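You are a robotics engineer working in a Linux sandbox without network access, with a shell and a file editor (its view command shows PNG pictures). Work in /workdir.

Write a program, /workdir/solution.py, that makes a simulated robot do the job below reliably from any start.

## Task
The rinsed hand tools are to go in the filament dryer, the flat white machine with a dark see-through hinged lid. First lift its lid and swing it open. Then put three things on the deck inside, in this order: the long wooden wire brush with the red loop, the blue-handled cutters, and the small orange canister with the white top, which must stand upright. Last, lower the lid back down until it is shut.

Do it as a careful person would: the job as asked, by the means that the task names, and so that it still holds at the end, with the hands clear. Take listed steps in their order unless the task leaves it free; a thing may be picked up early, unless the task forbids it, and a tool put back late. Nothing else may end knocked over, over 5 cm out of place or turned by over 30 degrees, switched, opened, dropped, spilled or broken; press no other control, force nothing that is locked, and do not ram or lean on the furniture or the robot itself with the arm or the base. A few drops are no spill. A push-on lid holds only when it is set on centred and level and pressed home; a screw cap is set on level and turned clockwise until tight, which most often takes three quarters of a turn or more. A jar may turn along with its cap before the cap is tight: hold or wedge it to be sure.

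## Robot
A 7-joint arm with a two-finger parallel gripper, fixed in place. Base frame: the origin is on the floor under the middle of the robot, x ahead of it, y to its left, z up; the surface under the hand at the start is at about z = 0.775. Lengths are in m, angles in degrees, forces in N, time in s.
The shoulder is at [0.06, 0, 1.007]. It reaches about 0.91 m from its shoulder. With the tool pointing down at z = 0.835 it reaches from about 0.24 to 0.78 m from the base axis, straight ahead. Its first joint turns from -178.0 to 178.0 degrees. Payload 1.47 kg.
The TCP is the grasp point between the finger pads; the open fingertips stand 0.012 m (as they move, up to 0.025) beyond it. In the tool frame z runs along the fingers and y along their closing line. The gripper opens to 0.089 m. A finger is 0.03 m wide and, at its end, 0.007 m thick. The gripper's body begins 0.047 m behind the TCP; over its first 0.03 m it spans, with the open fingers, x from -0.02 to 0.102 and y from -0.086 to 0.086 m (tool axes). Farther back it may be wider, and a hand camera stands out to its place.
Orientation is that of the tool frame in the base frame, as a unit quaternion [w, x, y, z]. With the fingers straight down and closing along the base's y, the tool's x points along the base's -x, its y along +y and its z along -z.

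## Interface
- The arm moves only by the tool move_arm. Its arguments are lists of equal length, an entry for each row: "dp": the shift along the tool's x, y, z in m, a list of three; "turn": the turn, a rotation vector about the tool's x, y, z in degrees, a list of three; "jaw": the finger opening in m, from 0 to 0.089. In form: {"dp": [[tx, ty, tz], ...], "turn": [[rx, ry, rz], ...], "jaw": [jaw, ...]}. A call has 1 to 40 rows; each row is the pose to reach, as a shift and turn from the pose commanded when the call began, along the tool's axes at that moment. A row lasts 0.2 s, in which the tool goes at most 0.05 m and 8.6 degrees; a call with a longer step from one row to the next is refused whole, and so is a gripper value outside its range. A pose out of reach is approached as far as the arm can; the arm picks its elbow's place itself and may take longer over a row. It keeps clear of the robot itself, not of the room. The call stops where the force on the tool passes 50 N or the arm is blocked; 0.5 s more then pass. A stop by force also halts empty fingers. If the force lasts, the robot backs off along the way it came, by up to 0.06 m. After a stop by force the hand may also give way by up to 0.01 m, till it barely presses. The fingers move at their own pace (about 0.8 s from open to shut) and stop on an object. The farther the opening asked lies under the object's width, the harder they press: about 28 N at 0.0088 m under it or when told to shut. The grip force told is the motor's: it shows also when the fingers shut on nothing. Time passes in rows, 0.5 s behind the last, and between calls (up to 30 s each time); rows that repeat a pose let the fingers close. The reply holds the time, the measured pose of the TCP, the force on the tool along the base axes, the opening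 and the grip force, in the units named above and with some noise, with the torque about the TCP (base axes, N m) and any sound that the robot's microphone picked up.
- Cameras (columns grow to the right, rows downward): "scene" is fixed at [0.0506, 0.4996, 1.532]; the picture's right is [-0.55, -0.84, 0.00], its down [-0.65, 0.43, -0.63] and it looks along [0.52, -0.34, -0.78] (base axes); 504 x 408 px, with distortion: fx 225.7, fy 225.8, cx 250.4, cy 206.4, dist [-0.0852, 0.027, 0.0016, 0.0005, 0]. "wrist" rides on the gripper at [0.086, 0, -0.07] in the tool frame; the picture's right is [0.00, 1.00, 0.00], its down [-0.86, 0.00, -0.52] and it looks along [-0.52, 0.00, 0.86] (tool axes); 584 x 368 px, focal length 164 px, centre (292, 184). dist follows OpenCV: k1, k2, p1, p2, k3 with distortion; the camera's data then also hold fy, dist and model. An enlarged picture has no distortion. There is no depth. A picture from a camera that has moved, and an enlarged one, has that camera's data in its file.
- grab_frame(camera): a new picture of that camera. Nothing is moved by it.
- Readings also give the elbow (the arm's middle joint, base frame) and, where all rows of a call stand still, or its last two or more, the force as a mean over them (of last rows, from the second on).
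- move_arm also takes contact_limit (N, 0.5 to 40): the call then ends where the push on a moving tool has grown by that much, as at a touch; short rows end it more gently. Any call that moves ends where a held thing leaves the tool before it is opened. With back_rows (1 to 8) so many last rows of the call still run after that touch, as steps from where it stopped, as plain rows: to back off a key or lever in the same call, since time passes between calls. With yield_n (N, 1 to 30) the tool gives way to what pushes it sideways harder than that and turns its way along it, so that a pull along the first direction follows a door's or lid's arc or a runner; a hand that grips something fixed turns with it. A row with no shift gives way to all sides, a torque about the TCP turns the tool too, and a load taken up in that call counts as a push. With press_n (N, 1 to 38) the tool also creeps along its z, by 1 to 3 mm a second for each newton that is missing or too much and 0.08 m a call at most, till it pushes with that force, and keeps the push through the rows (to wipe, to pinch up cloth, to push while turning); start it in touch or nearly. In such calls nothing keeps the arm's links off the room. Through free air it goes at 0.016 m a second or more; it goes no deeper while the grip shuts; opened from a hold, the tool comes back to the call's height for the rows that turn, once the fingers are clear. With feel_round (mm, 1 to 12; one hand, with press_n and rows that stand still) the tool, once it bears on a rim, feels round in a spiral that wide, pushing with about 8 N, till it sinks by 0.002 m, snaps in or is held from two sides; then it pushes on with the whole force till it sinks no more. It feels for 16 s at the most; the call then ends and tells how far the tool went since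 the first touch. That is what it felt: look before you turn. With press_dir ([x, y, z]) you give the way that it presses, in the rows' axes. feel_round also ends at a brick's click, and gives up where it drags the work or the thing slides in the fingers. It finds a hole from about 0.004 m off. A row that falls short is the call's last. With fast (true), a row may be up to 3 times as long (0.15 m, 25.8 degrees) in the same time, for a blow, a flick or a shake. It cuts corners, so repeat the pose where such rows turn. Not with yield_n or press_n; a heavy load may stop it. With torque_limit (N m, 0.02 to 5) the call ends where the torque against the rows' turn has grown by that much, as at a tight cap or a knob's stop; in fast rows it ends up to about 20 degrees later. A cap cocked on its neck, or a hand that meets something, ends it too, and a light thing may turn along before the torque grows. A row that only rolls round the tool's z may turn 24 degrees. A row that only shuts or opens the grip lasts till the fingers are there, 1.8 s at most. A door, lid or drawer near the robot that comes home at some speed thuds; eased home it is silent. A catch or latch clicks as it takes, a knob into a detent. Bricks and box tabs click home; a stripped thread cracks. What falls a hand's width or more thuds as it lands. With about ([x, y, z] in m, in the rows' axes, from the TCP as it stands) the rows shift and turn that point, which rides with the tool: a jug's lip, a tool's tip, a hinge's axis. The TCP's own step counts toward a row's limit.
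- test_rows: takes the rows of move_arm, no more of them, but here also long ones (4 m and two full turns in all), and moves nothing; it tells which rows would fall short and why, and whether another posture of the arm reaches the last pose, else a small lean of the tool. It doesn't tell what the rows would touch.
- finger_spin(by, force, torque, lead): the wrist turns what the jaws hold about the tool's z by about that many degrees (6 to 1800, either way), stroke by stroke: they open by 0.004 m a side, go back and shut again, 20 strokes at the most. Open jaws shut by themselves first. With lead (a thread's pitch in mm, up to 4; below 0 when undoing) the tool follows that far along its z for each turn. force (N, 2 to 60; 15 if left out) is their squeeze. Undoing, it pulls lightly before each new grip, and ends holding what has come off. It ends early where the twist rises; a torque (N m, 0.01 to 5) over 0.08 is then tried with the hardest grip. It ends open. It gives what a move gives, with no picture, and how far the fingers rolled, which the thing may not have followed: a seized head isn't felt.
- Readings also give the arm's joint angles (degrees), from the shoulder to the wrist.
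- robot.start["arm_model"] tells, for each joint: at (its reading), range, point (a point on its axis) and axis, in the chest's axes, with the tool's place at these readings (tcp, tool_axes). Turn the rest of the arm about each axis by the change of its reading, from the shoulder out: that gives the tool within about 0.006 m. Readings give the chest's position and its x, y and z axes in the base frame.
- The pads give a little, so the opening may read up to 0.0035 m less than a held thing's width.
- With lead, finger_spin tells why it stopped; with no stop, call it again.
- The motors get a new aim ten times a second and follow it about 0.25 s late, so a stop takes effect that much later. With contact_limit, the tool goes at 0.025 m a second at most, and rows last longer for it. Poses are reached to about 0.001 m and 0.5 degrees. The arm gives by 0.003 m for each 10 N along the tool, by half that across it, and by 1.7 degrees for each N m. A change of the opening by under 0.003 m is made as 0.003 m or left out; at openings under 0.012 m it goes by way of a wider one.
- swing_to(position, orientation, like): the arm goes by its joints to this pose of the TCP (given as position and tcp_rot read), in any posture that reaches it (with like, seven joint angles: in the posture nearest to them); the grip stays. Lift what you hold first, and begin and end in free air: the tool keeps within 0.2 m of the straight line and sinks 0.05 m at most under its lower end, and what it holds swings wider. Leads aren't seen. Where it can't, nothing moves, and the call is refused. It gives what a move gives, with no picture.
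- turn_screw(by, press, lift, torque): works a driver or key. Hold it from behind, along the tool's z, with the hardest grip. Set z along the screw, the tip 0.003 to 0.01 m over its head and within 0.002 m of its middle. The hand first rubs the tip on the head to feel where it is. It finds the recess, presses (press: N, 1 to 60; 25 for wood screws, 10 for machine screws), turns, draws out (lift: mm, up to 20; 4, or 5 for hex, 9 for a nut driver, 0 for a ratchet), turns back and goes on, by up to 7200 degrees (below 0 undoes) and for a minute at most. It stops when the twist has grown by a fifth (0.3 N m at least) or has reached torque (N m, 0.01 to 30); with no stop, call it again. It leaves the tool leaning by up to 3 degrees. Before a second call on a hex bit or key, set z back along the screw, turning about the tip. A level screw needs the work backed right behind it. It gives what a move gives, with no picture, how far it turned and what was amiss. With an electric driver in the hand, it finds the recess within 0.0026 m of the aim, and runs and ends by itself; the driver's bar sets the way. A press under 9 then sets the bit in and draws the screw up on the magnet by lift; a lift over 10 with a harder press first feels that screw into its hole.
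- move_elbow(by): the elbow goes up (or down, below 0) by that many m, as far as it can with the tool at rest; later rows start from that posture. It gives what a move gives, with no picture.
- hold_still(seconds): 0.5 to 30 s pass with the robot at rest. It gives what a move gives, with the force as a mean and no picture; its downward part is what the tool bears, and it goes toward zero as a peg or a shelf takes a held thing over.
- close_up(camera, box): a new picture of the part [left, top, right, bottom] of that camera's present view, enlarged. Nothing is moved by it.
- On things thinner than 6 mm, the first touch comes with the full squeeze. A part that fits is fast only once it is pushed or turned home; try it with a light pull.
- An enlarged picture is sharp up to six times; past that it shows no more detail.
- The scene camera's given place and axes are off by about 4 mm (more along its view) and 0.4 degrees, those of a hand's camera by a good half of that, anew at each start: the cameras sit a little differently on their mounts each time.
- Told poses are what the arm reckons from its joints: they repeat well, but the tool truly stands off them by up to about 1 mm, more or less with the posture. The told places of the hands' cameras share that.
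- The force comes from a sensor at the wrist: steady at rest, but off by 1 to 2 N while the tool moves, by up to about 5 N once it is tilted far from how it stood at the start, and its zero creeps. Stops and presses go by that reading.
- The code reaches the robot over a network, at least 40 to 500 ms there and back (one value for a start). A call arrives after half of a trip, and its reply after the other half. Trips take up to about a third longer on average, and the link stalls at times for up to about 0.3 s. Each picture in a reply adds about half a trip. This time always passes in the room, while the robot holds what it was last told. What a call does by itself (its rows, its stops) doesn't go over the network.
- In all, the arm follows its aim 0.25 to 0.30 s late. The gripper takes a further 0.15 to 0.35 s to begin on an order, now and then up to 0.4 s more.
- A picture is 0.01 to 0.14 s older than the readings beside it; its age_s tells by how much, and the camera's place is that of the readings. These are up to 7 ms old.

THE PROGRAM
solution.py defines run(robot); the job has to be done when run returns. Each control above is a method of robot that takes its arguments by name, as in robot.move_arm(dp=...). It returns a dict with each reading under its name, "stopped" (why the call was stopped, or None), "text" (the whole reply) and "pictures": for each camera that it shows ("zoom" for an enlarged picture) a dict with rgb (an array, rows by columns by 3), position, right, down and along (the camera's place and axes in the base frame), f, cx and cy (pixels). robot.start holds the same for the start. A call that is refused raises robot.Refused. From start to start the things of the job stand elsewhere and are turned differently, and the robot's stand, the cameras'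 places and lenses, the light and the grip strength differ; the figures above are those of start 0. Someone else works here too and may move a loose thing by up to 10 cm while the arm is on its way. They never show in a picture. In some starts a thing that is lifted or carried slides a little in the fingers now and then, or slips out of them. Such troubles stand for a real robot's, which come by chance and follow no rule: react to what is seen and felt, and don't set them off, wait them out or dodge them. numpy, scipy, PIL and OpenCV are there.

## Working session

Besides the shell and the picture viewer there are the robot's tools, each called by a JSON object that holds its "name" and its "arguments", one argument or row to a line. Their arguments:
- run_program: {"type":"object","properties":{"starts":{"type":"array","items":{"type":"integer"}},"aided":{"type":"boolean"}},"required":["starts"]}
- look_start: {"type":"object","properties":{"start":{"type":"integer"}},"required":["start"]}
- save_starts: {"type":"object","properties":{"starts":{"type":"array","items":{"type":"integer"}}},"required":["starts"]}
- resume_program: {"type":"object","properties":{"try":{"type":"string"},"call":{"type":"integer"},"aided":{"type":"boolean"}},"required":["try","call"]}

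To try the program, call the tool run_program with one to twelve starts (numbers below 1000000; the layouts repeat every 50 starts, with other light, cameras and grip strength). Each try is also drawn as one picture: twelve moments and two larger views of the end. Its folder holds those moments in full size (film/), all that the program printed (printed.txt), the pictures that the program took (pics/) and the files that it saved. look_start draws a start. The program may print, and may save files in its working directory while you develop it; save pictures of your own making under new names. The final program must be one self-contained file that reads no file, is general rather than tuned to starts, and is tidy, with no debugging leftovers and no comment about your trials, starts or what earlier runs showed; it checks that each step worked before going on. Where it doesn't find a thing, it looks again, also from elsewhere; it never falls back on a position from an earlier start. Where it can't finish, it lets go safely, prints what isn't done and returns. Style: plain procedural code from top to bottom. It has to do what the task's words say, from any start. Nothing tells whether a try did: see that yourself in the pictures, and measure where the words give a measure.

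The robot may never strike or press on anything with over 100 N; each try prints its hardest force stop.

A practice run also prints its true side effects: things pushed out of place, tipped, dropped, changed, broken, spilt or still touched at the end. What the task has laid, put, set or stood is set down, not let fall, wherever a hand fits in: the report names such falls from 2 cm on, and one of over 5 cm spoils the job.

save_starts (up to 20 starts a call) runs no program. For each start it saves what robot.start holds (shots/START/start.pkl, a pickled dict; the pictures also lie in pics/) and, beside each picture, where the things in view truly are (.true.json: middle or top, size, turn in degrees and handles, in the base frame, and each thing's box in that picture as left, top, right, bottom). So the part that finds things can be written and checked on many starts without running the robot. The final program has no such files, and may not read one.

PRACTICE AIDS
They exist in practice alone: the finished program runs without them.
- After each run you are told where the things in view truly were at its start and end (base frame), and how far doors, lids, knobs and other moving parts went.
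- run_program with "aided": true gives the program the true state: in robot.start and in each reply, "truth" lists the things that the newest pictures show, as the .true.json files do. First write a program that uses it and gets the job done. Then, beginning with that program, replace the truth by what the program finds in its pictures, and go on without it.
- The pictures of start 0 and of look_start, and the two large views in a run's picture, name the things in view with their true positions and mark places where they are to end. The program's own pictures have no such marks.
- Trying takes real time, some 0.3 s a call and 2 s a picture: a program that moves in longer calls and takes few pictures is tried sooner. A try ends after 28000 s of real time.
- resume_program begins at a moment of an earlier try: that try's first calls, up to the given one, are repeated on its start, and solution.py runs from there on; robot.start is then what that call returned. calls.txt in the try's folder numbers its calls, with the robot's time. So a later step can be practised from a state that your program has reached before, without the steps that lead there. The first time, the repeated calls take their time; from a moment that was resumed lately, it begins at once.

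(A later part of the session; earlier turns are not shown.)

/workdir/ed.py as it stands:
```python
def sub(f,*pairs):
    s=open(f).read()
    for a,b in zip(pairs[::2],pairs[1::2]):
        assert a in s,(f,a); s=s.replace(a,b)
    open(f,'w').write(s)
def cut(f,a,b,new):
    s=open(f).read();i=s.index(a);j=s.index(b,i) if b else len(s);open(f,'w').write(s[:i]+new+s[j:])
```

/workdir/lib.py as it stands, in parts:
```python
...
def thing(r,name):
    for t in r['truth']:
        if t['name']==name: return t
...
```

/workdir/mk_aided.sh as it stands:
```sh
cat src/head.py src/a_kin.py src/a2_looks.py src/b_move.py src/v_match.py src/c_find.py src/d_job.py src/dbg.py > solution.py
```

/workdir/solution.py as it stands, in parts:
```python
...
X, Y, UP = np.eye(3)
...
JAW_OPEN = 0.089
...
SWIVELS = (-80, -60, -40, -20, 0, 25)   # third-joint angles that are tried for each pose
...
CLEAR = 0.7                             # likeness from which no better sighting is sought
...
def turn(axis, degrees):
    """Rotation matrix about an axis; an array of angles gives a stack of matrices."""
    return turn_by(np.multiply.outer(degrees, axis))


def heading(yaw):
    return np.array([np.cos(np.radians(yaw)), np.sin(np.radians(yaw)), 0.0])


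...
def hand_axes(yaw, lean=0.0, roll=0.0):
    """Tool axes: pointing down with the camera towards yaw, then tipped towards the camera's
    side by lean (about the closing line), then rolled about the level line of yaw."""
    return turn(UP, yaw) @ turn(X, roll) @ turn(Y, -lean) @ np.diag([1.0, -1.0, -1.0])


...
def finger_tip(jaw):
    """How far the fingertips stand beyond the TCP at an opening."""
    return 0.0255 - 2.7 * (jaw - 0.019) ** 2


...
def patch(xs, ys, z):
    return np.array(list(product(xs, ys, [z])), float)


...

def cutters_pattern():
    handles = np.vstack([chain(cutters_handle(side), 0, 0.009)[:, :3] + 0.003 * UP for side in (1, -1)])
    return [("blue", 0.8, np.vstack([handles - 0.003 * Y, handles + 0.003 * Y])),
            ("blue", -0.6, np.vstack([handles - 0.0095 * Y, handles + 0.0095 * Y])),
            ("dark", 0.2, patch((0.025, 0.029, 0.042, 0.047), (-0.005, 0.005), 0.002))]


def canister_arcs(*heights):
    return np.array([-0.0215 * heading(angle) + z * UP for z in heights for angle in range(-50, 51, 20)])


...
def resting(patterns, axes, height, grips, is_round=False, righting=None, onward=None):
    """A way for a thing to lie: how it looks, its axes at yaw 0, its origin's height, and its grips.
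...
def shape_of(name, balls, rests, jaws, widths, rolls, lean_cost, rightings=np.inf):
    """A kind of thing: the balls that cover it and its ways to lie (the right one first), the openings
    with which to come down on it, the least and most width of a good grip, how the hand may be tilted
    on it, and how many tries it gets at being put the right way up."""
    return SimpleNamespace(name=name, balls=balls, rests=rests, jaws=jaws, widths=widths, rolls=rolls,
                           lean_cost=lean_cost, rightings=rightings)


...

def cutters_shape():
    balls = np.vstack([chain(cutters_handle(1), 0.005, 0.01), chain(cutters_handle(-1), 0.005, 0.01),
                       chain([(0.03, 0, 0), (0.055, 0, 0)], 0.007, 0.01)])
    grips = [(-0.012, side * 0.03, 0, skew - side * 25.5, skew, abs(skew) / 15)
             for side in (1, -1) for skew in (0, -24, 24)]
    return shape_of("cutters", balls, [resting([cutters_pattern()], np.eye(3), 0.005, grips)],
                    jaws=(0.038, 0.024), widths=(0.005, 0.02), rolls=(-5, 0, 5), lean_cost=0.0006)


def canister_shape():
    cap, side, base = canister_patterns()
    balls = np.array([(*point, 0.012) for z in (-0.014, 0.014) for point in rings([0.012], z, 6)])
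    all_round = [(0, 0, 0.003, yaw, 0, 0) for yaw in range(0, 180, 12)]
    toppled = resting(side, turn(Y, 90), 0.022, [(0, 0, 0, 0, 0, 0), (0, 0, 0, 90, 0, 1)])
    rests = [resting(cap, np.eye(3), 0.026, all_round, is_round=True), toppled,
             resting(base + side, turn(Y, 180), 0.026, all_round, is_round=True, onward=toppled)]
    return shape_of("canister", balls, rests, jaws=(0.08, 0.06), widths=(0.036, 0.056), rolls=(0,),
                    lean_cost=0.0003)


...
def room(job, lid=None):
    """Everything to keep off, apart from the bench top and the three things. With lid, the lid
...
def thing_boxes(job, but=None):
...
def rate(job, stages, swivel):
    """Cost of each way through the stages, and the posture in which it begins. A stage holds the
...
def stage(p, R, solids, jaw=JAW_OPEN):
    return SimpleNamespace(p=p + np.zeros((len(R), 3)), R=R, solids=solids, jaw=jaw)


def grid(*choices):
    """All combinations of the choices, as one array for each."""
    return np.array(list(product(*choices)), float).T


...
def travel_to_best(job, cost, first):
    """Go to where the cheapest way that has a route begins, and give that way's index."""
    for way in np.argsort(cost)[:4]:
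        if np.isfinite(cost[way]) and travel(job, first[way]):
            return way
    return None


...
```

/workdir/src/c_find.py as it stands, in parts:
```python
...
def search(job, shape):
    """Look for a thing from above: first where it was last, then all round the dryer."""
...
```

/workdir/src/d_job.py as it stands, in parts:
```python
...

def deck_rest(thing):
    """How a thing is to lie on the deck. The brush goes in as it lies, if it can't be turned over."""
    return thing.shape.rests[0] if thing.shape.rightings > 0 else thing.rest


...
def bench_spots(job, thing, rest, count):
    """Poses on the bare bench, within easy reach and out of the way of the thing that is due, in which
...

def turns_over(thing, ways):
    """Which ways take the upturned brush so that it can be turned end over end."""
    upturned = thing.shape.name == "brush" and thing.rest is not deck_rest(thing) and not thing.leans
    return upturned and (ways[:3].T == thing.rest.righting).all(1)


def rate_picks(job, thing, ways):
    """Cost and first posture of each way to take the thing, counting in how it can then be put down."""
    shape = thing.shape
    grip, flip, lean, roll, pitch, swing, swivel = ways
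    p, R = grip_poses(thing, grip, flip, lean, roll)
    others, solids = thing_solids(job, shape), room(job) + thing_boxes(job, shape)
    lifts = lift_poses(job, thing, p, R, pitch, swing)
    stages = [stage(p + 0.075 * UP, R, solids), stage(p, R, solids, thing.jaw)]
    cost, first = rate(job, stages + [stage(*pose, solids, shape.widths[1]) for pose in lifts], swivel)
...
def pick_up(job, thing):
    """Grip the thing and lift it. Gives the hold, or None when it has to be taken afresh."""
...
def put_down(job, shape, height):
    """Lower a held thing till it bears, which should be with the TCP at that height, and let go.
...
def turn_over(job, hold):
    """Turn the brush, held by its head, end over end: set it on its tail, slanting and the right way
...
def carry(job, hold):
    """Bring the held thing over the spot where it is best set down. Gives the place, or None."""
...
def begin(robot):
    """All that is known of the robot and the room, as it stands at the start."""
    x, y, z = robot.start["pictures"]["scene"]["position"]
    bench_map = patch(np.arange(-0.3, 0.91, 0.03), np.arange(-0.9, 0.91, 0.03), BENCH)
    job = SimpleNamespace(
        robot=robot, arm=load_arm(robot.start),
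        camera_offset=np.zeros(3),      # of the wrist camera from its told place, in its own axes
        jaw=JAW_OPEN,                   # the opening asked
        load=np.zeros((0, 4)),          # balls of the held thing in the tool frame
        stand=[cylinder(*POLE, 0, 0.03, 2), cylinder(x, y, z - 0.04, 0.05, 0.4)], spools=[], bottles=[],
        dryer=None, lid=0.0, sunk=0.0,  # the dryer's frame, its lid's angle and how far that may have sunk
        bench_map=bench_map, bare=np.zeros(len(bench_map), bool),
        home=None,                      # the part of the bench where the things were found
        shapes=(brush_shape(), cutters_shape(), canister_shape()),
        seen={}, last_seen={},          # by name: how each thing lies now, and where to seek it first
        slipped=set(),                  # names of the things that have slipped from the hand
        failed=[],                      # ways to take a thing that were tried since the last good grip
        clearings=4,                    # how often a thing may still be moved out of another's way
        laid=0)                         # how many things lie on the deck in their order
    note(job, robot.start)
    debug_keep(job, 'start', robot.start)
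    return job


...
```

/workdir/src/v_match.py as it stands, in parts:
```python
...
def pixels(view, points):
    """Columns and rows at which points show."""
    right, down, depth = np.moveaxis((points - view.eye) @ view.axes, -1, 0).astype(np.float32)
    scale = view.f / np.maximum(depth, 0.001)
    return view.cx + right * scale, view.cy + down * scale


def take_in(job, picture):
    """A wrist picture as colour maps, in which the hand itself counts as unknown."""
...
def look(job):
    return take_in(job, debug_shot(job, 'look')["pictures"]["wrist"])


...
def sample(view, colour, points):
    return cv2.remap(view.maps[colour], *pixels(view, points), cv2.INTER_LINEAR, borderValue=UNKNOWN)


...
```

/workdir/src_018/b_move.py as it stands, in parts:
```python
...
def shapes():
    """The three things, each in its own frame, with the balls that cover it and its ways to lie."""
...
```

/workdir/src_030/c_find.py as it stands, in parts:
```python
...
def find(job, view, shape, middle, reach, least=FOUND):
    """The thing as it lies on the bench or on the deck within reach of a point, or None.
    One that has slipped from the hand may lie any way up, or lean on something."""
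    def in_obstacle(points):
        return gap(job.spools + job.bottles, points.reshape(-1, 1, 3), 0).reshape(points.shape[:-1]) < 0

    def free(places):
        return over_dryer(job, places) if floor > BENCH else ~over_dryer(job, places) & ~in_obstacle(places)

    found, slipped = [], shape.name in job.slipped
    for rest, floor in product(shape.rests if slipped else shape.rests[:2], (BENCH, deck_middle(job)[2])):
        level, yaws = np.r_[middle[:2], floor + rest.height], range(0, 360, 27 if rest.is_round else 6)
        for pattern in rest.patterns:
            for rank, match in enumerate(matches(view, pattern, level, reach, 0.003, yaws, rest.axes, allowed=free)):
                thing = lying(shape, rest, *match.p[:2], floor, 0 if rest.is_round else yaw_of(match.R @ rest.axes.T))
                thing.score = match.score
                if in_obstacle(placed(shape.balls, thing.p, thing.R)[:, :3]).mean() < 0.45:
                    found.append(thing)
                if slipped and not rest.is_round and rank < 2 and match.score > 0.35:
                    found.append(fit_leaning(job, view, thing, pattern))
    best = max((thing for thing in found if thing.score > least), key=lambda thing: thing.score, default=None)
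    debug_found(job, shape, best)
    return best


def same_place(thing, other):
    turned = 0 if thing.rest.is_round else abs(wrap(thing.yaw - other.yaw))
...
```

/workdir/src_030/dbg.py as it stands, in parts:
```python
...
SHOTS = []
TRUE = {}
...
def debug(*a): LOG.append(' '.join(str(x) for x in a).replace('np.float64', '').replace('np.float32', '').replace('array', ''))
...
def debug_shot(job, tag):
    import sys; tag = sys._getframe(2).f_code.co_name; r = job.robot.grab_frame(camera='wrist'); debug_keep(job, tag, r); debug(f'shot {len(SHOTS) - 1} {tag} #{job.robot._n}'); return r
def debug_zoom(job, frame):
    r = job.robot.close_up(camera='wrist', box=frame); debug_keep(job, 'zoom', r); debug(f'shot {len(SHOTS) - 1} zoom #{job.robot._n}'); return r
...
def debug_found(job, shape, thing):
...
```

View /workdir/runs/032_start217/film.png

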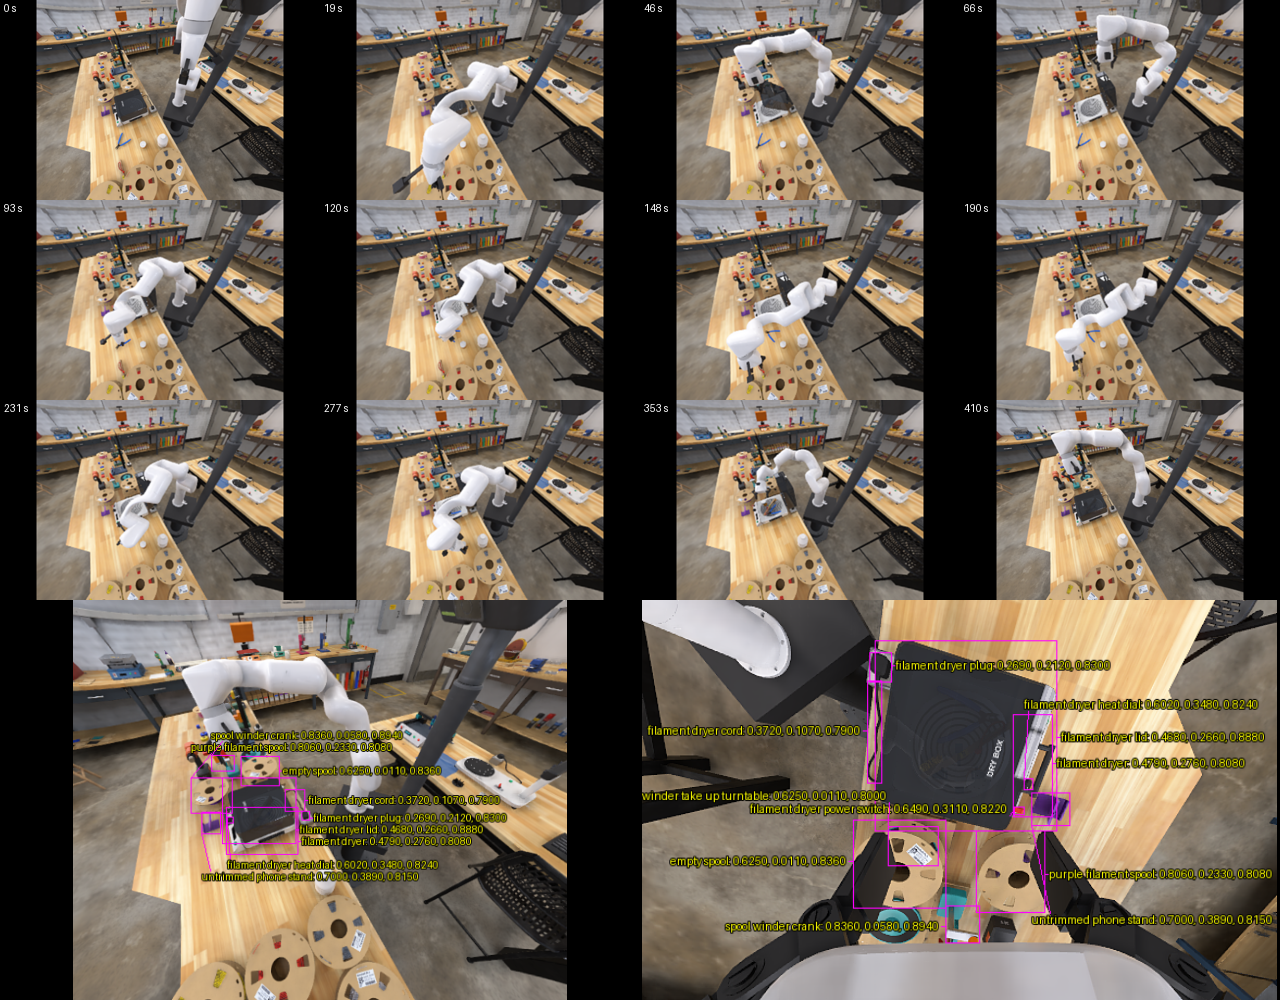

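```bash
cd /workdir && ls runs/032_start217 runs/032_start217/pics | grep -v json | tr '\n' ' '; awk '{printf "%s:%s:%s ", $1,$2,substr($4,1,4)}' runs/032_start217/calls.txt; cat mont.py
```

```text
runs/032_start217: calls.txt film film.png pics printed.txt solution.py  runs/032_start217/pics: 000_scene.png 000_wrist.png 004_wrist.png 008_wrist.png 010_wrist.png 013_wrist.png 042_wrist.png 046_wrist.png 064_wrist.png 072_wrist.png 077_wrist.png 092_wrist.png 097_wrist.png 114_wrist.png 122_wrist.png 125_wrist.png 141_wrist.png 147_wrist.png 150_wrist.png 164_wrist.png 167_wrist.png 168_zoom.png 180_wrist.png 189_wrist.png 211_wrist.png 1:1.5:swin 2:3.3:swin 3:4.9:swin 4:5.3:grab 5:11.7:swin 6:12.2:grab 7:14.5:swin 8:15.0:grab 9:19.4:swin 10:19.9:grab 11:24.1:swin 12:25.8:swin 13:28.1:move 14:29.4:move 15:32.4:move 16:33.9:move 17:37.9:move 18:42.0:move 19:45.9:move 20:50.0:move 21:54.0:move 22:57.4:move 23:59.7:move 24:62.1:move 25:63.8:move 26:65.7:move 27:68.0:swin 28:69.4:swin 29:70.8:swin 30:72.3:swin 31:72.7:grab 32:87.5:swin 33:89.3:swin 34:89.7:grab 35:92.5:move 36:93.8:move 37:97.1:move 38:98.8:move 39:101.5:move 40:105.8:swin 41:107.2:swin 42:108.6:swin 43:109.9:swin 44:111.2:swin 45:112.5:swin 46:113.9:swin 47:115.1:swin 48:115.5:grab 49:119.8:move 50:121.3:move 51:123.5:move 52:125.6:move 53:127.2:swin 54:127.7:grab 55:140.0:swin 56:142.1:swin 57:144.3:swin 58:144.8:grab 59:147.6:move 60:148.7:move 61:151.8:move 62:153.9:move 63:159.6:move 64:160.9:move 65:162.7:move 66:165.0:move 67:167.2:move 68:169.0:swin 69:171.1:swin 70:171.5:grab 71:177.6:swin 72:179.3:swin 73:180.8:swin 74:181.2:grab 75:184.1:move 76:185.3:move 77:188.5:move 78:190.4:move 79:193.2:move 80:197.3:swin 81:199.1:swin 82:201.2:swin 83:202.9:swin 84:204.6:swin 85:206.0:swin 86:207.4:swin 87:208.7:swin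 88:210.0:swin 89:210.4:grab 90:214.7:move 91:216.4:move 92:218.6:move 93:220.6:move 94:222.2:swin 95:223.8:swin 96:224.2:grab 97:230.8:swin 98:231.3:grab 99:234.2:move 100:235.3:move 101:238.9:move 102:240.6:move 103:243.3:move 104:247.4:swin 105:248.6:swin 106:250.6:swin 107:251.8:swin 108:253.1:swin 109:254.3:swin 110:255.5:swin 111:256.7:swin 112:257.2:grab 113:261.5:move 114:263.8:move 115:265.9:move 116:267.9:move 117:269.4:swin 118:269.8:grab 119:276.6:swin 120:277.0:grab 121:279.7:move 122:280.8:move 123:284.0:move 124:286.5:move 125:289.2:move 126:292.4:swin 127:293.8:swin 128:295.5:swin 129:297.4:move 130:299.5:move 131:301.5:move 132:305.2:swin 133:305.6:grab 134:314.2:swin 135:314.6:grab 136:316.1:clos 137:319.1:move 138:320.3:move 139:323.4:move 140:325.9:move 141:328.9:move 142:333.7:swin 143:335.2:swin 144:337.1:swin 145:339.6:swin 146:341.3:swin 147:341.7:grab 148:346.4:move 149:348.7:move 150:350.9:move 151:352.6:move 152:355.0:swin 153:356.5:swin 154:358.1:swin 155:358.6:grab 156:364.8:swin 157:366.9:swin 158:369.2:swin 159:370.4:move 160:371.5:move 161:374.4:move 162:376.9:move 163:379.0:move 164:383.0:move 165:387.0:move 166:391.1:move 167:395.1:move 168:399.1:move 169:401.1:move 170:402.6:move 171:404.6:move 172:406.5:move 173:408.0:swin 174:409.5:swin 175:409.9:grab import cv2,numpy as np,sys
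def mont(ims,n):
    h=max(i.shape[0] for i in ims);w=max(i.shape[1] for i in ims)
    ims=[cv2.copyMakeBorder(i,0,h-i.shape[0],0,w-i.shape[1],0) for i in ims]
    while len(ims)%n: ims.append(np.zeros_like(ims[0]))
    return np.vstack([np.hstack(ims[k:k+n]) for k in range(0,len(ims),n)])
if __name__=='__main__':
    out=sys.argv[1];n=int(sys.argv[2])
    ims=[]
    for f in sys.argv[3:]:
        im=cv2.imread(f); cv2.putText(im,f[-34:],(3,14),0,0.45,(0,255,255),1); ims.append(im)
    cv2.imwrite(out,mont(ims,n))
```

```bash
cd /workdir && P=runs/032_start217/pics; python3 mont.py v/m.png 3 $P/046_wrist.png $P/064_wrist.png $P/072_wrist.png $P/122_wrist.png $P/125_wrist.png $P/141_wrist.png $P/147_wrist.png $P/150_wrist.png $P/164_wrist.png $P/167_wrist.png $P/168_zoom.png $P/189_wrist.png
```

```text
(no output)
```

View /workdir/v/m.png

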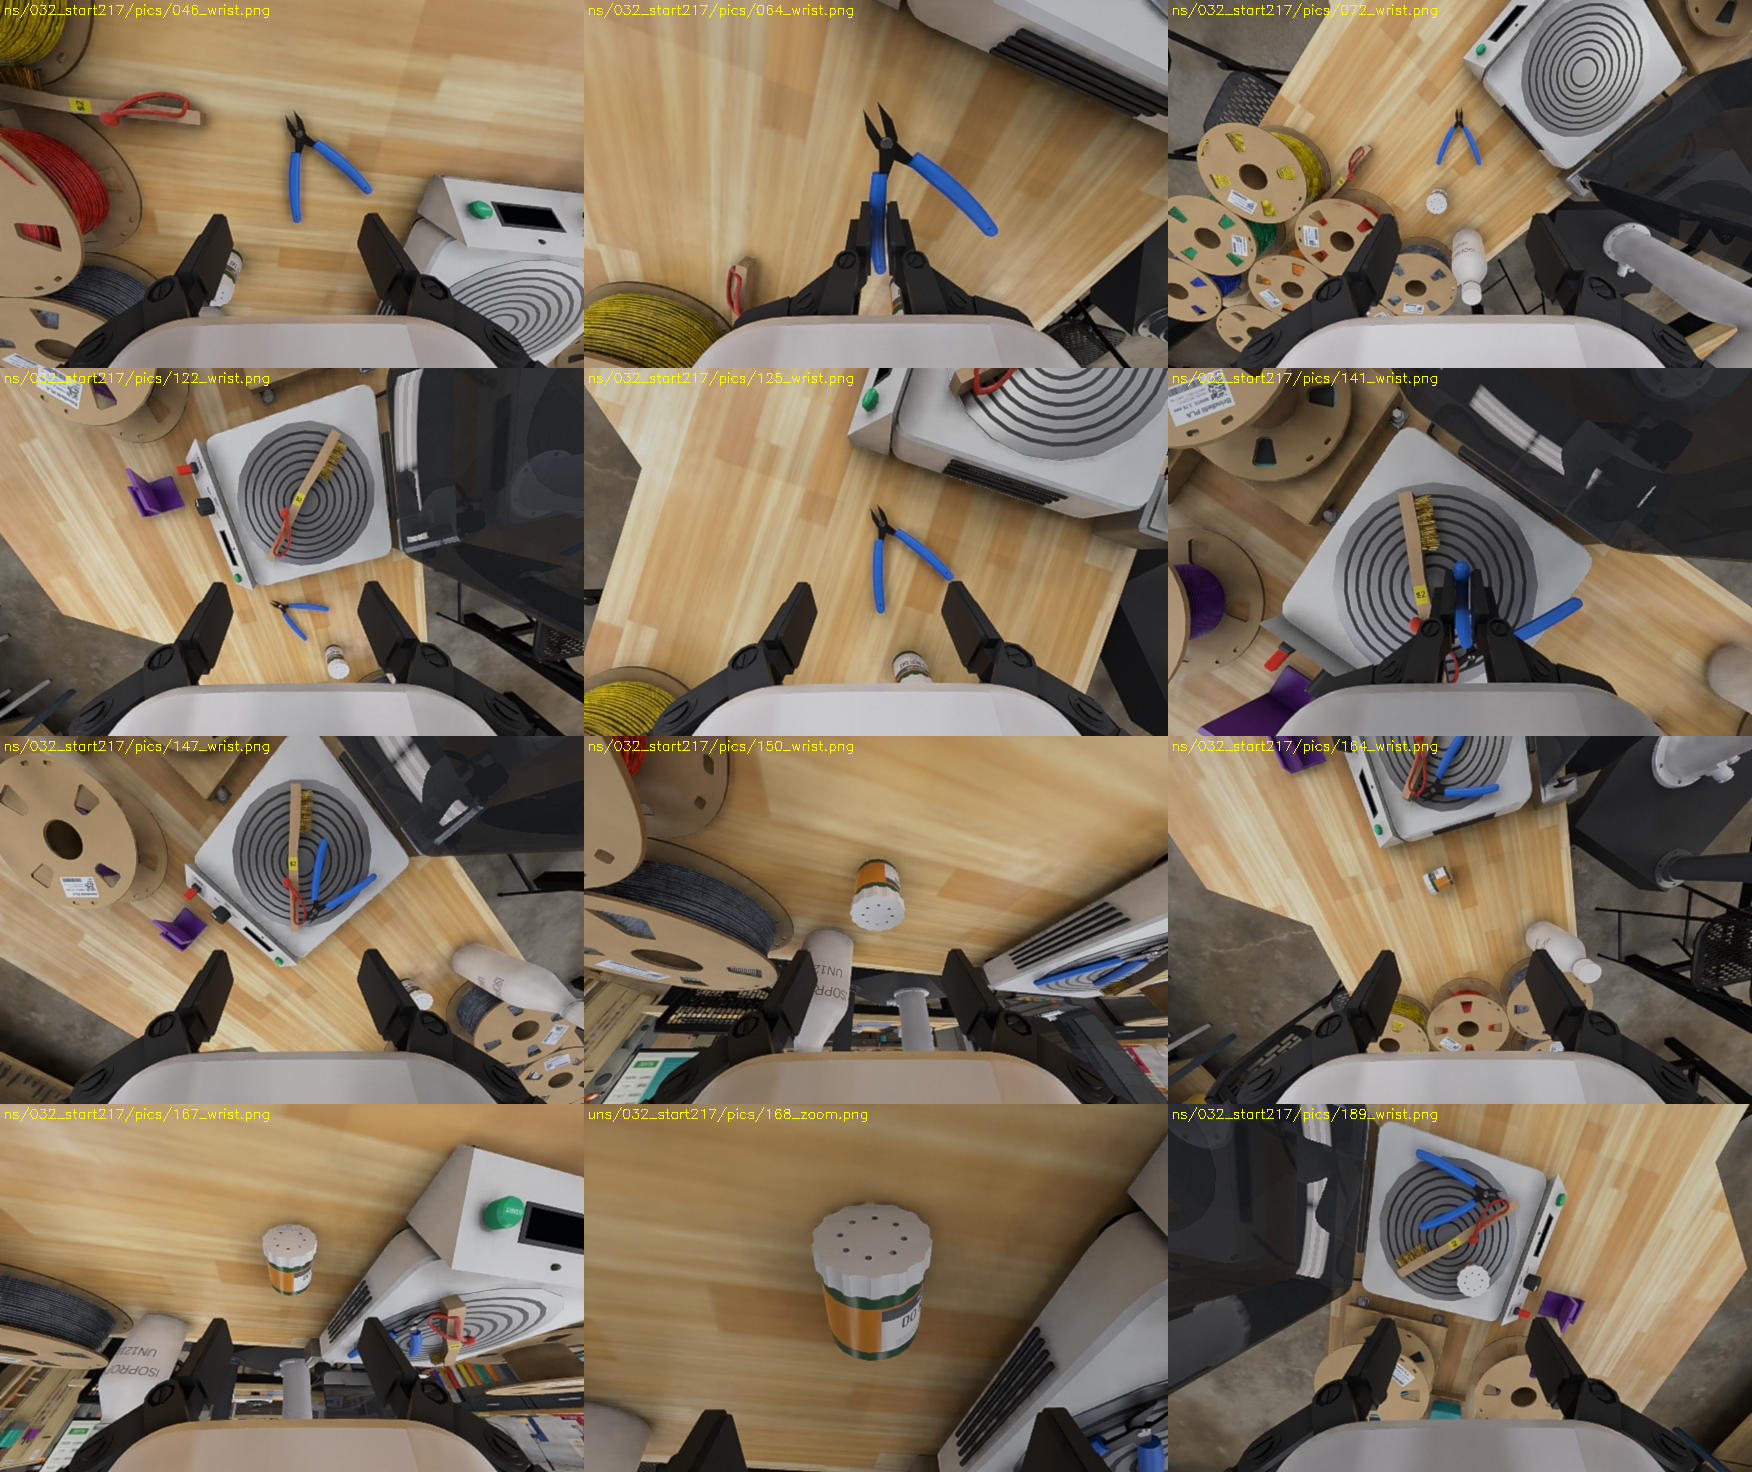

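```bash
cd /workdir && cp -r src src_032 && cp final.py final_032.py && cat mk_final.py && grep -n "look_closer\|def look\b\|def look(" -A0 src/*.py && sed -n '/^def look(job)/,/^def sample/p' src/v_match.py && sed -n '/^def find(job/,/^def take_stock/p' src/c_find.py && sed -n '/^def turn_over/,/^def carry/p' src/d_job.py && cat x5.py
```

```text
import re
s=''.join(open(f'src/{n}.py').read() for n in 'head a_kin a2_looks b_move v_match c_find d_job'.split())
s=s.replace("debug_shot(job, 'look')",'job.robot.grab_frame(camera="wrist")').replace('debug_zoom(job, frame)','job.robot.close_up(camera="wrist", box=frame)')
s=s.replace('Refused as e:','Refused:').replace('    finally:\n        debug_save()\n','')
s='\n'.join(l for l in s.split('\n') if not re.match(r'\s*(if len\(job.load\): )?debug',l))
assert 'debug' not in s
open('final.py','w').write(s)
src/c_find.py:139:        closer = look_closer(job, view, thing.p)
--
src/c_find.py:177:            take_stock(job, look_closer(job, view, place), place, 0.25)
--
src/v_match.py:60:def look(job):
--
src/v_match.py:64:def look_closer(job, view, place):
def look(job):
    return take_in(job, debug_shot(job, 'look')["pictures"]["wrist"])


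def look_closer(job, view, place):
    """An enlarged picture of the part of the present view that lies round a point."""
    half = np.array([view.cx, view.cy]) / 2.2
    middle = np.clip(pixels(view, place), half, 2 * np.array([view.cx, view.cy]) - half)
    frame = np.r_[middle - half, middle + half].astype(int).tolist()
    return take_in(job, debug_zoom(job, frame)["pictures"]["zoom"])


def sample(view, colour, points):
def find(job, view, shape, middle, reach, least=FOUND):
    """The thing as it lies on the bench or on the deck within reach of a point, or None.
    One that has slipped from the hand may lie any way up, or lean on something."""
    def in_obstacle(points):
        return gap(job.spools + job.bottles, points.reshape(-1, 1, 3), 0).reshape(points.shape[:-1]) < 0

    def free(places):
        return over_dryer(job, places) if floor > BENCH else ~over_dryer(job, places) & ~in_obstacle(places)

    found, slipped = [], shape.name in job.slipped
    for rest, floor in product(shape.rests if slipped else shape.rests[:2], (BENCH, deck_middle(job)[2])):
        level, yaws = at_height(middle, floor + rest.height), range(0, 360, 27 if rest.is_round else 6)
        for pattern in rest.patterns:
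            for rank, match in enumerate(matches(view, pattern, level, reach, 0.003, yaws, free, rest.axes)):
                yaw = 0 if rest.is_round else yaw_of(match.R @ rest.axes.T)
                thing = lying(shape, rest, *match.p[:2], floor, yaw)
                thing.score = match.score
                if in_obstacle(placed(shape.balls, thing.p, thing.R)[:, :3]).mean() < 0.45:
                    found.append(thing)
                if slipped and not rest.is_round and rank < 2 and match.score > 0.35:
                    found.append(fit_leaning(job, view, thing, pattern))
    found = [thing for thing in found if thing.score > least]
    debug_found(job, shape, max(found, key=lambda thing: thing.score, default=None))
    return max(found, key=lambda thing: thing.score, default=None)


def same_place(thing, other):
    turned = 0 if thing.rest.is_round else abs(wrap(thing.yaw - other.yaw))
    return thing.rest is other.rest and np.linalg.norm((thing.p - other.p)[:2]) < 0.015 and turned < 8


def remember(job, thing):
    job.seen[thing.shape.name] = thing
    job.last_seen[thing.shape.name] = thing.p


def sight(job, thing):
    """Find a thing again near where it lay, or else forget where it lay."""
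    view = look(job)
    now = find(job, view, thing.shape, thing.p, 0.13, 0.45)
    if now is None or now.score < CLEAR:
        closer = look_closer(job, view, thing.p)
        now = find(job, closer, thing.shape, thing.p, 0.13, now.score if now else 0.45) or now
    if now is not None and (now.score > FOUND or same_place(now, thing)):
        remember(job, now)
        return now
    del job.seen[thing.shape.name]
    return None


def take_stock(job, view, middle, reach):
def turn_over(job, hold):
    """Turn the brush, held by its head, end over end: set it on its tail, slanting and the right way
    up, and ease the head down to the bench while it swivels between the pads. Tells whether it went so."""
    shape = hold.thing.shape
    spot_p, spot_R, spot_cost = bench_spots(job, hold.thing, shape.rests[0], 200)
    spot, swivel = grid(range(len(spot_p)), SWIVELS)
    spot, tail = spot.astype(int), -0.1 * X
    head, solids = shape.rests[0].grips[hold.thing.rest.righting[0], :3], room(job) + thing_boxes(job)
    stages = []
    for slant, height in ((50, 0.04), (50, 0), (40, 0), (30, 0), (20, 0), (10, 0), (0, 0)):
        R = spot_R[spot] @ hand_axes(0, 5 - 1.5 * slant)
        p = spot_p[spot] + spot_R[spot] @ (tail + turn(Y, -slant) @ (head - tail)) + height * UP
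        stages.append(stage(p - 0.018 * R[..., 2], R, solids, shape.jaws[0]))
    cost, first = rate(job, stages, swivel)
    way = travel_to_best(job, cost + spot_cost[spot] + effort(first - job.q), first)
    debug('turn over', way is not None and (cost[way], spot_cost[spot[way]]))
    if way is None:
        return False
    glide(job, [(part.p[way], part.R[way]) for part in stages[1:]], step=0.006, contact_limit=10)
    debug_state(job, f'turned {job.p - stages[-1].p[way]}')
    put_down(job, shape, stages[-1].p[way, 2])
    job.last_seen[shape.name] = spot_p[spot[way]]
    return True


def carry(job, hold):


plain_carry = carry
def carry(job, hold):
    """stunt: lay the thing tight along the dryer's side"""
    name = hold.thing.shape.name
    done = job.__dict__.setdefault('stunts', set())
    if name in done or name != 'brush': return plain_carry(job, hold)
    done.add(name)
    rng = np.random.default_rng(int(1e6 * abs(job.robot.start['pictures']['scene']['position'][0])) + len(done))
    at = job.dryer.p + job.dryer.R @ (rng.uniform(.15, .2), .146, 0.0)
    yaw, up, sw = grid((0, 180), (0, .01, .02, .03, .04), (-80, -60, -30, 0, 30))
    Rt = job.dryer.R @ turn(UP, yaw)
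    p, R = at + up[:, None] * UP + Rt @ hold.p[0], Rt @ hold.R[0]
    cost, first = rate(job, [stage(p + .04 * UP, R, room(job) + thing_boxes(job), .02), stage(p, R, lid_solids(job.dryer, 88), .02)], sw)
    cost += 200 * up
    way = travel_to_best(job, cost, first)
    debug('stunt', name, way)
    glide(job, [(p[way], R[way])], contact_limit=3)
    set_jaw(job, .03); job.robot.hold_still(seconds=2); glide(job, [(job.p + .05 * UP, job.R)]); set_jaw(job, 0)
    return None
```

```bash
cd /workdir && python3 - <<'E'
from ed import *
import glob
f_looks=[f for f in glob.glob('src/*.py') if 'def cutters_pattern' in open(f).read()][0]
f_shape=[f for f in glob.glob('src/*.py') if 'def cutters_shape' in open(f).read()][0]
f_turns=[f for f in glob.glob('src/*.py') if 'def turns_over' in open(f).read()][0]
f_rest=[f for f in glob.glob('src/*.py') if 'def deck_rest' in open(f).read()][0]
print(f_looks,f_shape,f_turns,f_rest)
sub(f_looks,'''def canister_arcs(''','''def cutters_holes():
    """For each handle, points round the small hole that it has on its top."""
    near = patch(np.linspace(-0.006, 0.006, 9), (-0.002, 0, 0.002), 0.004)
    return np.array([(-0.047, side * 0.043, 0) + near @ turn(UP, side * 19) for side in (1, -1)])


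def canister_arcs(''')
cut(f_shape,'''    return shape_of("cutters"''','''def canister_shape''','''    mirrored = np.array([(-0.043, 0.0415, 0, -19, 0, 1)] + grips) * (1, -1, 1, 1, 1, 1)
    rests = [resting([cutters_pattern()], np.eye(3), 0.005, grips),
             resting([], turn(X, 180), 0.005, mirrored, righting=(0, 0, 60))]
    return shape_of("cutters", balls, rests, jaws=(0.038, 0.024), widths=(0.005, 0.02), rolls=(-5, 0, 5),
                    lean_cost=0.0006, rightings=6)


''')
cut('src/v_match.py','def look(job)','def sample','''def look(job):
    job.view = take_in(job, debug_shot(job, 'look')["pictures"]["wrist"])
    return job.view


def look_closer(job, place, times=2.2):
    """An enlarged picture of the part of the present view that lies round a point."""
    centre = np.array([job.view.cx, job.view.cy])
    half = centre / times
    middle = np.clip(pixels(job.view, place), half, 2 * centre - half)
    frame = np.r_[middle - half, middle + half].astype(int).tolist()
    return take_in(job, debug_zoom(job, frame)["pictures"]["zoom"])


''')
sub('src/c_find.py','''    view = look(job)
    now = find(job, view, thing.shape, thing.p, 0.13, 0.45)
    if now is None or now.score < CLEAR:
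        closer = look_closer(job, view, thing.p)
        now = find(job, closer, thing.shape, thing.p, 0.13, now.score if now else 0.45) or now
''','''    now = find(job, look(job), thing.shape, thing.p, 0.13, 0.45)
    if now is None or now.score < CLEAR:
        closer = look_closer(job, thing.p)
        now = find(job, closer, thing.shape, thing.p, 0.13, now.score if now else 0.45) or now
''','look_closer(job, view, place)','look_closer(job, place)',
'''    found = [thing for thing in found if thing.score > least]
    debug_found(job, shape, max(found, key=lambda thing: thing.score, default=None))
    return max(found, key=lambda thing: thing.score, default=None)
''','''    best = max((thing for thing in found if thing.score > least), key=lambda thing: thing.score, default=None)
    if best and shape.name == "cutters":
        tell_side(job, best)
    debug_found(job, shape, best)
    return best
''','''def find(job, view, shape''','''def tell_side(job, cutters):
    """Look closely for the holes that tell the cutters' top from their underside. Where the handles' ends
    are hidden, the side last seen still counts."""
    points = cutters.p + cutters_holes() @ cutters.R.T
    view = look_closer(job, points.mean((0, 1)), max(1.5, 12 * np.linalg.norm(cutters.p - job.view.eye)))
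    shown = sample(view, "blue", points).mean(1) > 0.8
    debug_side(job, view, cutters, points)
    if shown.any() and not cutters.leans:
        job.cutters_upturned = sample(view, "speck", points)[shown].max() < 0.5
    if job.cutters_upturned:
        cutters.rest = cutters.shape.rests[1]
        cutters.R = cutters.R @ cutters.rest.axes


def find(job, view, shape''')
cut(f_turns,'def turns_over','def rate_picks','''def turns_over(thing, ways):
    """Which ways take an upturned thing so that it can be turned end over end."""
    upturned = thing.rest.righting is not None and thing.rest is not deck_rest(thing) and not thing.leans
    return upturned and (ways[:3].T == thing.rest.righting).all(1)


''')
cut('src/d_job.py','def turn_over','    cost, first = rate(job, stages, swivel)\n    way = travel_to_best(job, cost + spot','''def turn_over(job, hold):
    """Turn a thing that is held by one end: set it on its far end, slanting and the right way up, and
    ease the held end down to the bench while it swivels between the pads. Tells whether it went so."""
    shape, rest = hold.thing.shape, hold.thing.rest
    spot_p, spot_R, spot_cost = bench_spots(job, hold.thing, shape.rests[0], 200)
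    spot, swivel = grid(range(len(spot_p)), SWIVELS)
    spot, held = spot.astype(int), rest.grips[rest.righting[0], :3]
    far = max(shape.balls[:, :3], key=lambda point: np.linalg.norm(held - point))
    yaw = np.degrees(np.arctan2((held - far)[1], (held - far)[0]))
    back = finger_tip(shape.widths[0]) - shape.rests[0].height + 0.001
    stages, solids = [], room(job) + thing_boxes(job)
    for slant, hover in ((50, 0.04), (50, 0), (40, 0), (30, 0), (20, 0), (10, 0), (0, 0)):
        R = spot_R[spot] @ hand_axes(yaw, 5 - 1.5 * slant)
        point = far + turn(heading(yaw - 90), slant) @ (held - far) + hover * (UP - heading(yaw))
        stages.append(stage(spot_p[spot] + spot_R[spot] @ point - back * R[..., 2], R, solids, shape.jaws[0]))
''')
sub(f_rest,'''"""How a thing is to lie on the deck. The brush goes in as it lies, if it can't be turned over."""''','''"""How a thing is to lie on the deck. A tool goes in as it lies, if it can't be turned over."""''')
sub('src/d_job.py','''        jaw=JAW_OPEN,                   # the opening asked
''','''        view=None,                      # its latest picture
        jaw=JAW_OPEN,                   # the opening asked
''','''        failed=[], ''','''        cutters_upturned=False,
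        failed=[], ''')
open('src/dbg.py','a').write('''def debug_side(job, view, cutters, points):
    SHOTS[-1].update(tag='side', thing=(cutters.p, cutters.R), offset=job.camera_offset)
    debug('   side blue', sample(view, "blue", points).mean(1), 'speck', sample(view, "speck", points).max(1), 'true tilt', TRUE.get('flush cutters', {}).get('tilt'))
''')
E
cat > x7.py <<'E'


plain_load_deck = load_deck
def load_deck(job):
    """stunt: turn the cutters face down first"""
    global tell_side
    if not hasattr(job, 'stunted'):
        job.stunted = True
        shape, real = job.shapes[1], tell_side
        def tell_side(job, cutters):
            real(job, cutters)
            if cutters.rest is shape.rests[0]:
                cutters.rest = shape.rests[1]; cutters.R = cutters.R @ cutters.rest.axes
        for _ in range(4):
            search(job, shape)
            hold = pick_up(job, job.seen['cutters'])
            if hold is None: continue
            if turns_over(hold.thing, hold.way) and turn_over(job, hold): break
            place = carry(job, hold)
            if place: job.last_seen[shape.name] = place.spot
            put_down(job, shape, place.p[2] if place else hold.thing.p[2])
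        debug('stunt flipped')
        tell_side = real
        job.failed = []
    plain_load_deck(job)
E
sh mk_exp.sh x7.py && python3 -c "
import solution as s, numpy as np
print(s.cutters_shape().rests[1].grips); print(s.turn(s.heading(-90),50)@s.X, s.turn(s.Y,-50)@s.X); print(s.cutters_holes()[:,[0,-1]])"
```

```text
src/a2_looks.py src/b_move.py src/d_job.py src/d_job.py
[[ -0.043   -0.0415   0.     -19.       0.       1.    ]
 [ -0.012   -0.03     0.     -25.5      0.       0.    ]
 [ -0.012   -0.03     0.     -49.5    -24.       1.6   ]
 [ -0.012   -0.03     0.      -1.5     24.       1.6   ]
 [ -0.012    0.03     0.      25.5      0.       0.    ]
 [ -0.012    0.03     0.       1.5    -24.       1.6   ]
 [ -0.012    0.03     0.      49.5     24.       1.6   ]]
[ 0.6428 -0.      0.766 ] [0.6428 0.     0.766 ]
[[[-0.0533  0.0431  0.004 ]
  [-0.0407  0.0429  0.004 ]]

 [[-0.052  -0.0468  0.004 ]
  [-0.042  -0.0392  0.004 ]]]
```

{"name": "run_program", "arguments": {
  "starts": [253,257,267,280],
  "aided": true
}}

```text
start 253: the program ran to its end; ended at 489 s after 241 calls; force stops 0; side effects: none; picture: runs/033_start253/film.png
truly, at the start (base frame, m): filament dryer lid middle [0.537, 0.268, 0.888], turned to -0.0 degrees (shut 0.0, open 100.0); brass brush middle [0.339, 0.755, 0.788], turned 45.0 degrees; flush cutters middle [0.409, 0.442, 0.78], turned -153.0 degrees; spent desiccant canister middle [0.485, 0.609, 0.801], turned -38.0 degrees
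truly, at the end (base frame, m): filament dryer lid middle [0.537, 0.268, 0.888], turned to -0.0 degrees (shut 0.0, open 100.0); brass brush middle [0.537, 0.273, 0.837], turned -179.0 degrees; filament dryer deck top [0.534, 0.265, 0.826], turned 135.0 degrees; flush cutters middle [0.498, 0.281, 0.832], turned -29.0 degrees; spent desiccant canister middle [0.595, 0.272, 0.852], turned -163.0 degrees; flush cutters handle middle [0.445, 0.291, 0.832], turned to -0.0 degrees (shut 0.0, open 19.0); filament dryer middle [0.548, 0.278, 0.808], turned 135.0 degrees; filament dryer heat dial middle [0.67, 0.352, 0.824], turned to 0.0 degrees (shut 0.0, open 120.0); filament dryer plug middle [0.339, 0.212, 0.83], turned 39.0 degrees; filament dryer power switch middle [0.717, 0.315, 0.822], turned to -0.0 degrees (shut 0.0, open 44.0); filament dryer cord middle [0.443, 0.108, 0.79]; isopropyl bottle cap middle [0.163, 0.463, 0.928], turned 136.0 degrees; untrimmed phone stand middle [0.771, 0.389, 0.815], turned 135.0 degrees
truly, parts that move: filament dryer lid turns from 0 (shut) to 100 (open) degrees: -0 at the start, -0 to 88.8 on the way, -0 at the end; filament dryer heat dial turns from 0 (shut) to 120 (open) degrees: 0 at the start, 0 to 0 on the way, 0 at the end; winder take up turntable turns from 0 (shut) to 360 (open) degrees: -0 at the start, -0 to -0 on the way, -0 at the end; spool winder crank turns from 0 (shut) to 360 (open) degrees: -0 at the start, -0 to -0 on the way, -0 at the end; filament dryer power switch turns from 0 (shut) to 44 (open) degrees: -0 at the start, -0 to -0 on the way, -0 at the end; flush cutters handle turns from 0 (shut) to 19 (open) degrees: -0 at the start, -0 to -0 on the way, -0 at the end; filament dryer start button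 slides from 0 (shut) to 4 (open) mm: -0 at the start, -0 to -0 on the way, -0 at the end
Done: the three things are in the dryer and its lid is shut.

start 257: the program ran to its end; ended at 525 s after 290 calls; force stops 0; side effects: none; picture: runs/033_start257/film.png
truly, at the start (base frame, m): filament dryer lid middle [0.47, -0.09, 0.888], turned to -0.0 degrees (shut 0.0, open 100.0); brass brush middle [0.673, 0.394, 0.788], turned 0.0 degrees; flush cutters middle [0.537, 0.175, 0.78], turned 74.0 degrees; spent desiccant canister middle [0.773, 0.115, 0.801], turned 74.0 degrees; filament dryer plug middle [0.29, 0.01, 0.83], turned -6.0 degrees
truly, at the end (base frame, m): filament dryer lid middle [0.47, -0.09, 0.888], turned to -0.0 degrees (shut 0.0, open 100.0); brass brush middle [0.471, -0.087, 0.837], turned 136.0 degrees; filament dryer deck top [0.465, -0.09, 0.826], turned 90.0 degrees; flush cutters middle [0.476, -0.128, 0.832], turned 104.0 degrees; spent desiccant canister middle [0.431, -0.053, 0.852], turned -16.0 degrees; flush cutters handle middle [0.506, -0.173, 0.832], turned to -0.0 degrees (shut 0.0, open 19.0); filament dryer middle [0.484, -0.09, 0.808], turned 90.0 degrees; filament dryer heat dial middle [0.623, -0.125, 0.824], turned to 0.0 degrees (shut 0.0, open 120.0); filament dryer power switch middle [0.63, -0.184, 0.822], turned to -0.0 degrees (shut 0.0, open 44.0); filament dryer plug middle [0.29, 0.01, 0.83], turned -6.0 degrees; untrimmed phone stand middle [0.72, -0.17, 0.815], turned 90.0 degrees; filament dryer cord middle [0.29, -0.137, 0.79]; empty spool middle [0.4, -0.384, 0.836], turned 10.0 degrees
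truly, parts that move: filament dryer lid turns from 0 (shut) to 100 (open) degrees: -0 at the start, -0 to 89.4 on the way, -0 at the end; winder take up turntable turns from 0 (shut) to 360 (open) degrees: -0 at the start, -0 to -0 on the way, -0 at the end; spool winder crank turns from 0 (shut) to 360 (open) degrees: -0 at the start, -0 to -0 on the way, -0 at the end; flush cutters handle turns from 0 (shut) to 19 (open) degrees: -0 at the start, -0 to -0 on the way, -0 at the end; filament dryer heat dial turns from 0 (shut) to 120 (open) degrees: 0 at the start, 0 to 0 on the way, 0 at the end; filament dryer power switch turns from 0 (shut) to 44 (open) degrees: -0 at the start, -0 to -0 on the way, -0 at the end; filament dryer start button slides from 0 (shut) to 4 (open) mm: -0 at the start, -0 to -0 on the way, -0 at the end
Done: the three things are in the dryer and its lid is shut.

start 267: the program ran to its end; ended at 715 s after 360 calls; force stops 0; side effects: none; picture: runs/033_start267/film.png
truly, at the start (base frame, m): filament dryer lid middle [0.466, 0.268, 0.888], turned to -0.0 degrees (shut 0.0, open 100.0); brass brush middle [0.269, 0.755, 0.788], turned 45.0 degrees; flush cutters middle [0.42, 0.566, 0.78], turned -13.0 degrees; spent desiccant canister middle [0.22, 0.532, 0.801], turned 57.0 degrees; isopropyl bottle cap middle [0.093, 0.463, 0.928], turned 136.0 degrees; isopropyl bottle middle [0.093, 0.463, 0.854], turned 136.0 degrees; filament dryer plug middle [0.269, 0.212, 0.83], turned 39.0 degrees
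truly, at the end (base frame, m): filament dryer lid middle [0.466, 0.269, 0.888], turned to -0.0 degrees (shut 0.0, open 100.0); brass brush middle [0.468, 0.27, 0.837], turned -180.0 degrees; filament dryer deck top [0.463, 0.266, 0.826], turned 135.0 degrees; flush cutters middle [0.428, 0.281, 0.832], turned -29.0 degrees; spent desiccant canister middle [0.528, 0.259, 0.852], turned 27.0 degrees; flush cutters handle middle [0.375, 0.291, 0.832], turned to -0.0 degrees (shut 0.0, open 19.0); filament dryer middle [0.477, 0.279, 0.808], turned 135.0 degrees; filament dryer heat dial middle [0.6, 0.352, 0.824], turned to 0.0 degrees (shut 0.0, open 120.0); filament dryer power switch middle [0.646, 0.315, 0.822], turned to -0.0 degrees (shut 0.0, open 44.0); filament dryer plug middle [0.269, 0.212, 0.83], turned 39.0 degrees; untrimmed phone stand middle [0.7, 0.389, 0.815], turned 135.0 degrees; filament dryer cord middle [0.372, 0.108, 0.79]; isopropyl bottle cap middle [0.093, 0.463, 0.928], turned 136.0 degrees
truly, parts that move: filament dryer lid turns from 0 (shut) to 100 (open) degrees: -0 at the start, -0 to 89.4 on the way, -0 at the end; spool winder crank turns from 0 (shut) to 360 (open) degrees: -0 at the start, -0 to -0 on the way, -0 at the end; filament dryer heat dial turns from 0 (shut) to 120 (open) degrees: 0 at the start, 0 to 0 on the way, 0 at the end; filament dryer power switch turns from 0 (shut) to 44 (open) degrees: -0 at the start, -0 to -0 on the way, -0 at the end; winder take up turntable turns from 0 (shut) to 360 (open) degrees: -0 at the start, -0 to -0 on the way, -0 at the end; flush cutters handle turns from 0 (shut) to 19 (open) degrees: -0 at the start, -0 to -0 on the way, -0 at the end; filament dryer start button slides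 from 0 (shut) to 4 (open) mm: -0 at the start, -0 to -0 on the way, -0 at the end
Done: the three things are in the dryer and its lid is shut.

start 280: the program ran to its end; ended at 473 s after 261 calls; force stops 0; side effects: none; picture: runs/033_start280/film.png
truly, at the start (base frame, m): filament dryer lid middle [0.339, -0.466, 0.888], turned to -0.0 degrees (shut 0.0, open 100.0); brass brush middle [0.825, -0.268, 0.788], turned -45.0 degrees; flush cutters middle [0.708, -0.409, 0.78], turned -88.0 degrees; spent desiccant canister middle [0.562, -0.303, 0.801], turned 81.0 degrees; isopropyl bottle cap middle [0.534, -0.092, 0.928], turned 46.0 degrees
truly, at the end (base frame, m): filament dryer lid middle [0.339, -0.466, 0.888], turned to -0.0 degrees (shut 0.0, open 100.0); brass brush middle [0.345, -0.46, 0.837], turned 91.0 degrees; filament dryer deck top [0.335, -0.463, 0.826], turned 45.0 degrees; flush cutters middle [0.35, -0.427, 0.832], turned -119.0 degrees; spent desiccant canister middle [0.329, -0.524, 0.852], turned 26.0 degrees; flush cutters handle middle [0.36, -0.374, 0.832], turned to -0.0 degrees (shut 0.0, open 19.0); filament dryer middle [0.349, -0.477, 0.808], turned 45.0 degrees; filament dryer heat dial middle [0.423, -0.599, 0.824], turned to 0.0 degrees (shut 0.0, open 120.0); filament dryer plug middle [0.283, -0.269, 0.83], turned -51.0 degrees; filament dryer power switch middle [0.386, -0.646, 0.822], turned to -0.0 degrees (shut 0.0, open 44.0); filament dryer cord middle [0.179, -0.373, 0.79]; isopropyl bottle cap middle [0.534, -0.092, 0.928], turned 46.0 degrees; untrimmed phone stand middle [0.46, -0.7, 0.815], turned 45.0 degrees
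truly, parts that move: filament dryer lid turns from 0 (shut) to 100 (open) degrees: -0 at the start, -0 to 89.1 on the way, -0 at the end; filament dryer heat dial turns from 0 (shut) to 120 (open) degrees: 0 at the start, 0 to 0 on the way, 0 at the end; filament dryer power switch turns from 0 (shut) to 44 (open) degrees: -0 at the start, -0 to -0 on the way, -0 at the end; winder take up turntable turns from 0 (shut) to 360 (open) degrees: -0 at the start, -0 to -0 on the way, -0 at the end; spool winder crank turns from 0 (shut) to 360 (open) degrees: -0 at the start, -0 to -0 on the way, -0 at the end; flush cutters handle turns from 0 (shut) to 19 (open) degrees: -0 at the start, -0 to -0 on the way, -0 at the end; filament dryer start button slides from 0 (shut) to 4 (open) mm: -0 at the start, -0 to -0 on the way, -0 at the end
Done: the three things are in the dryer and its lid is shut.
```

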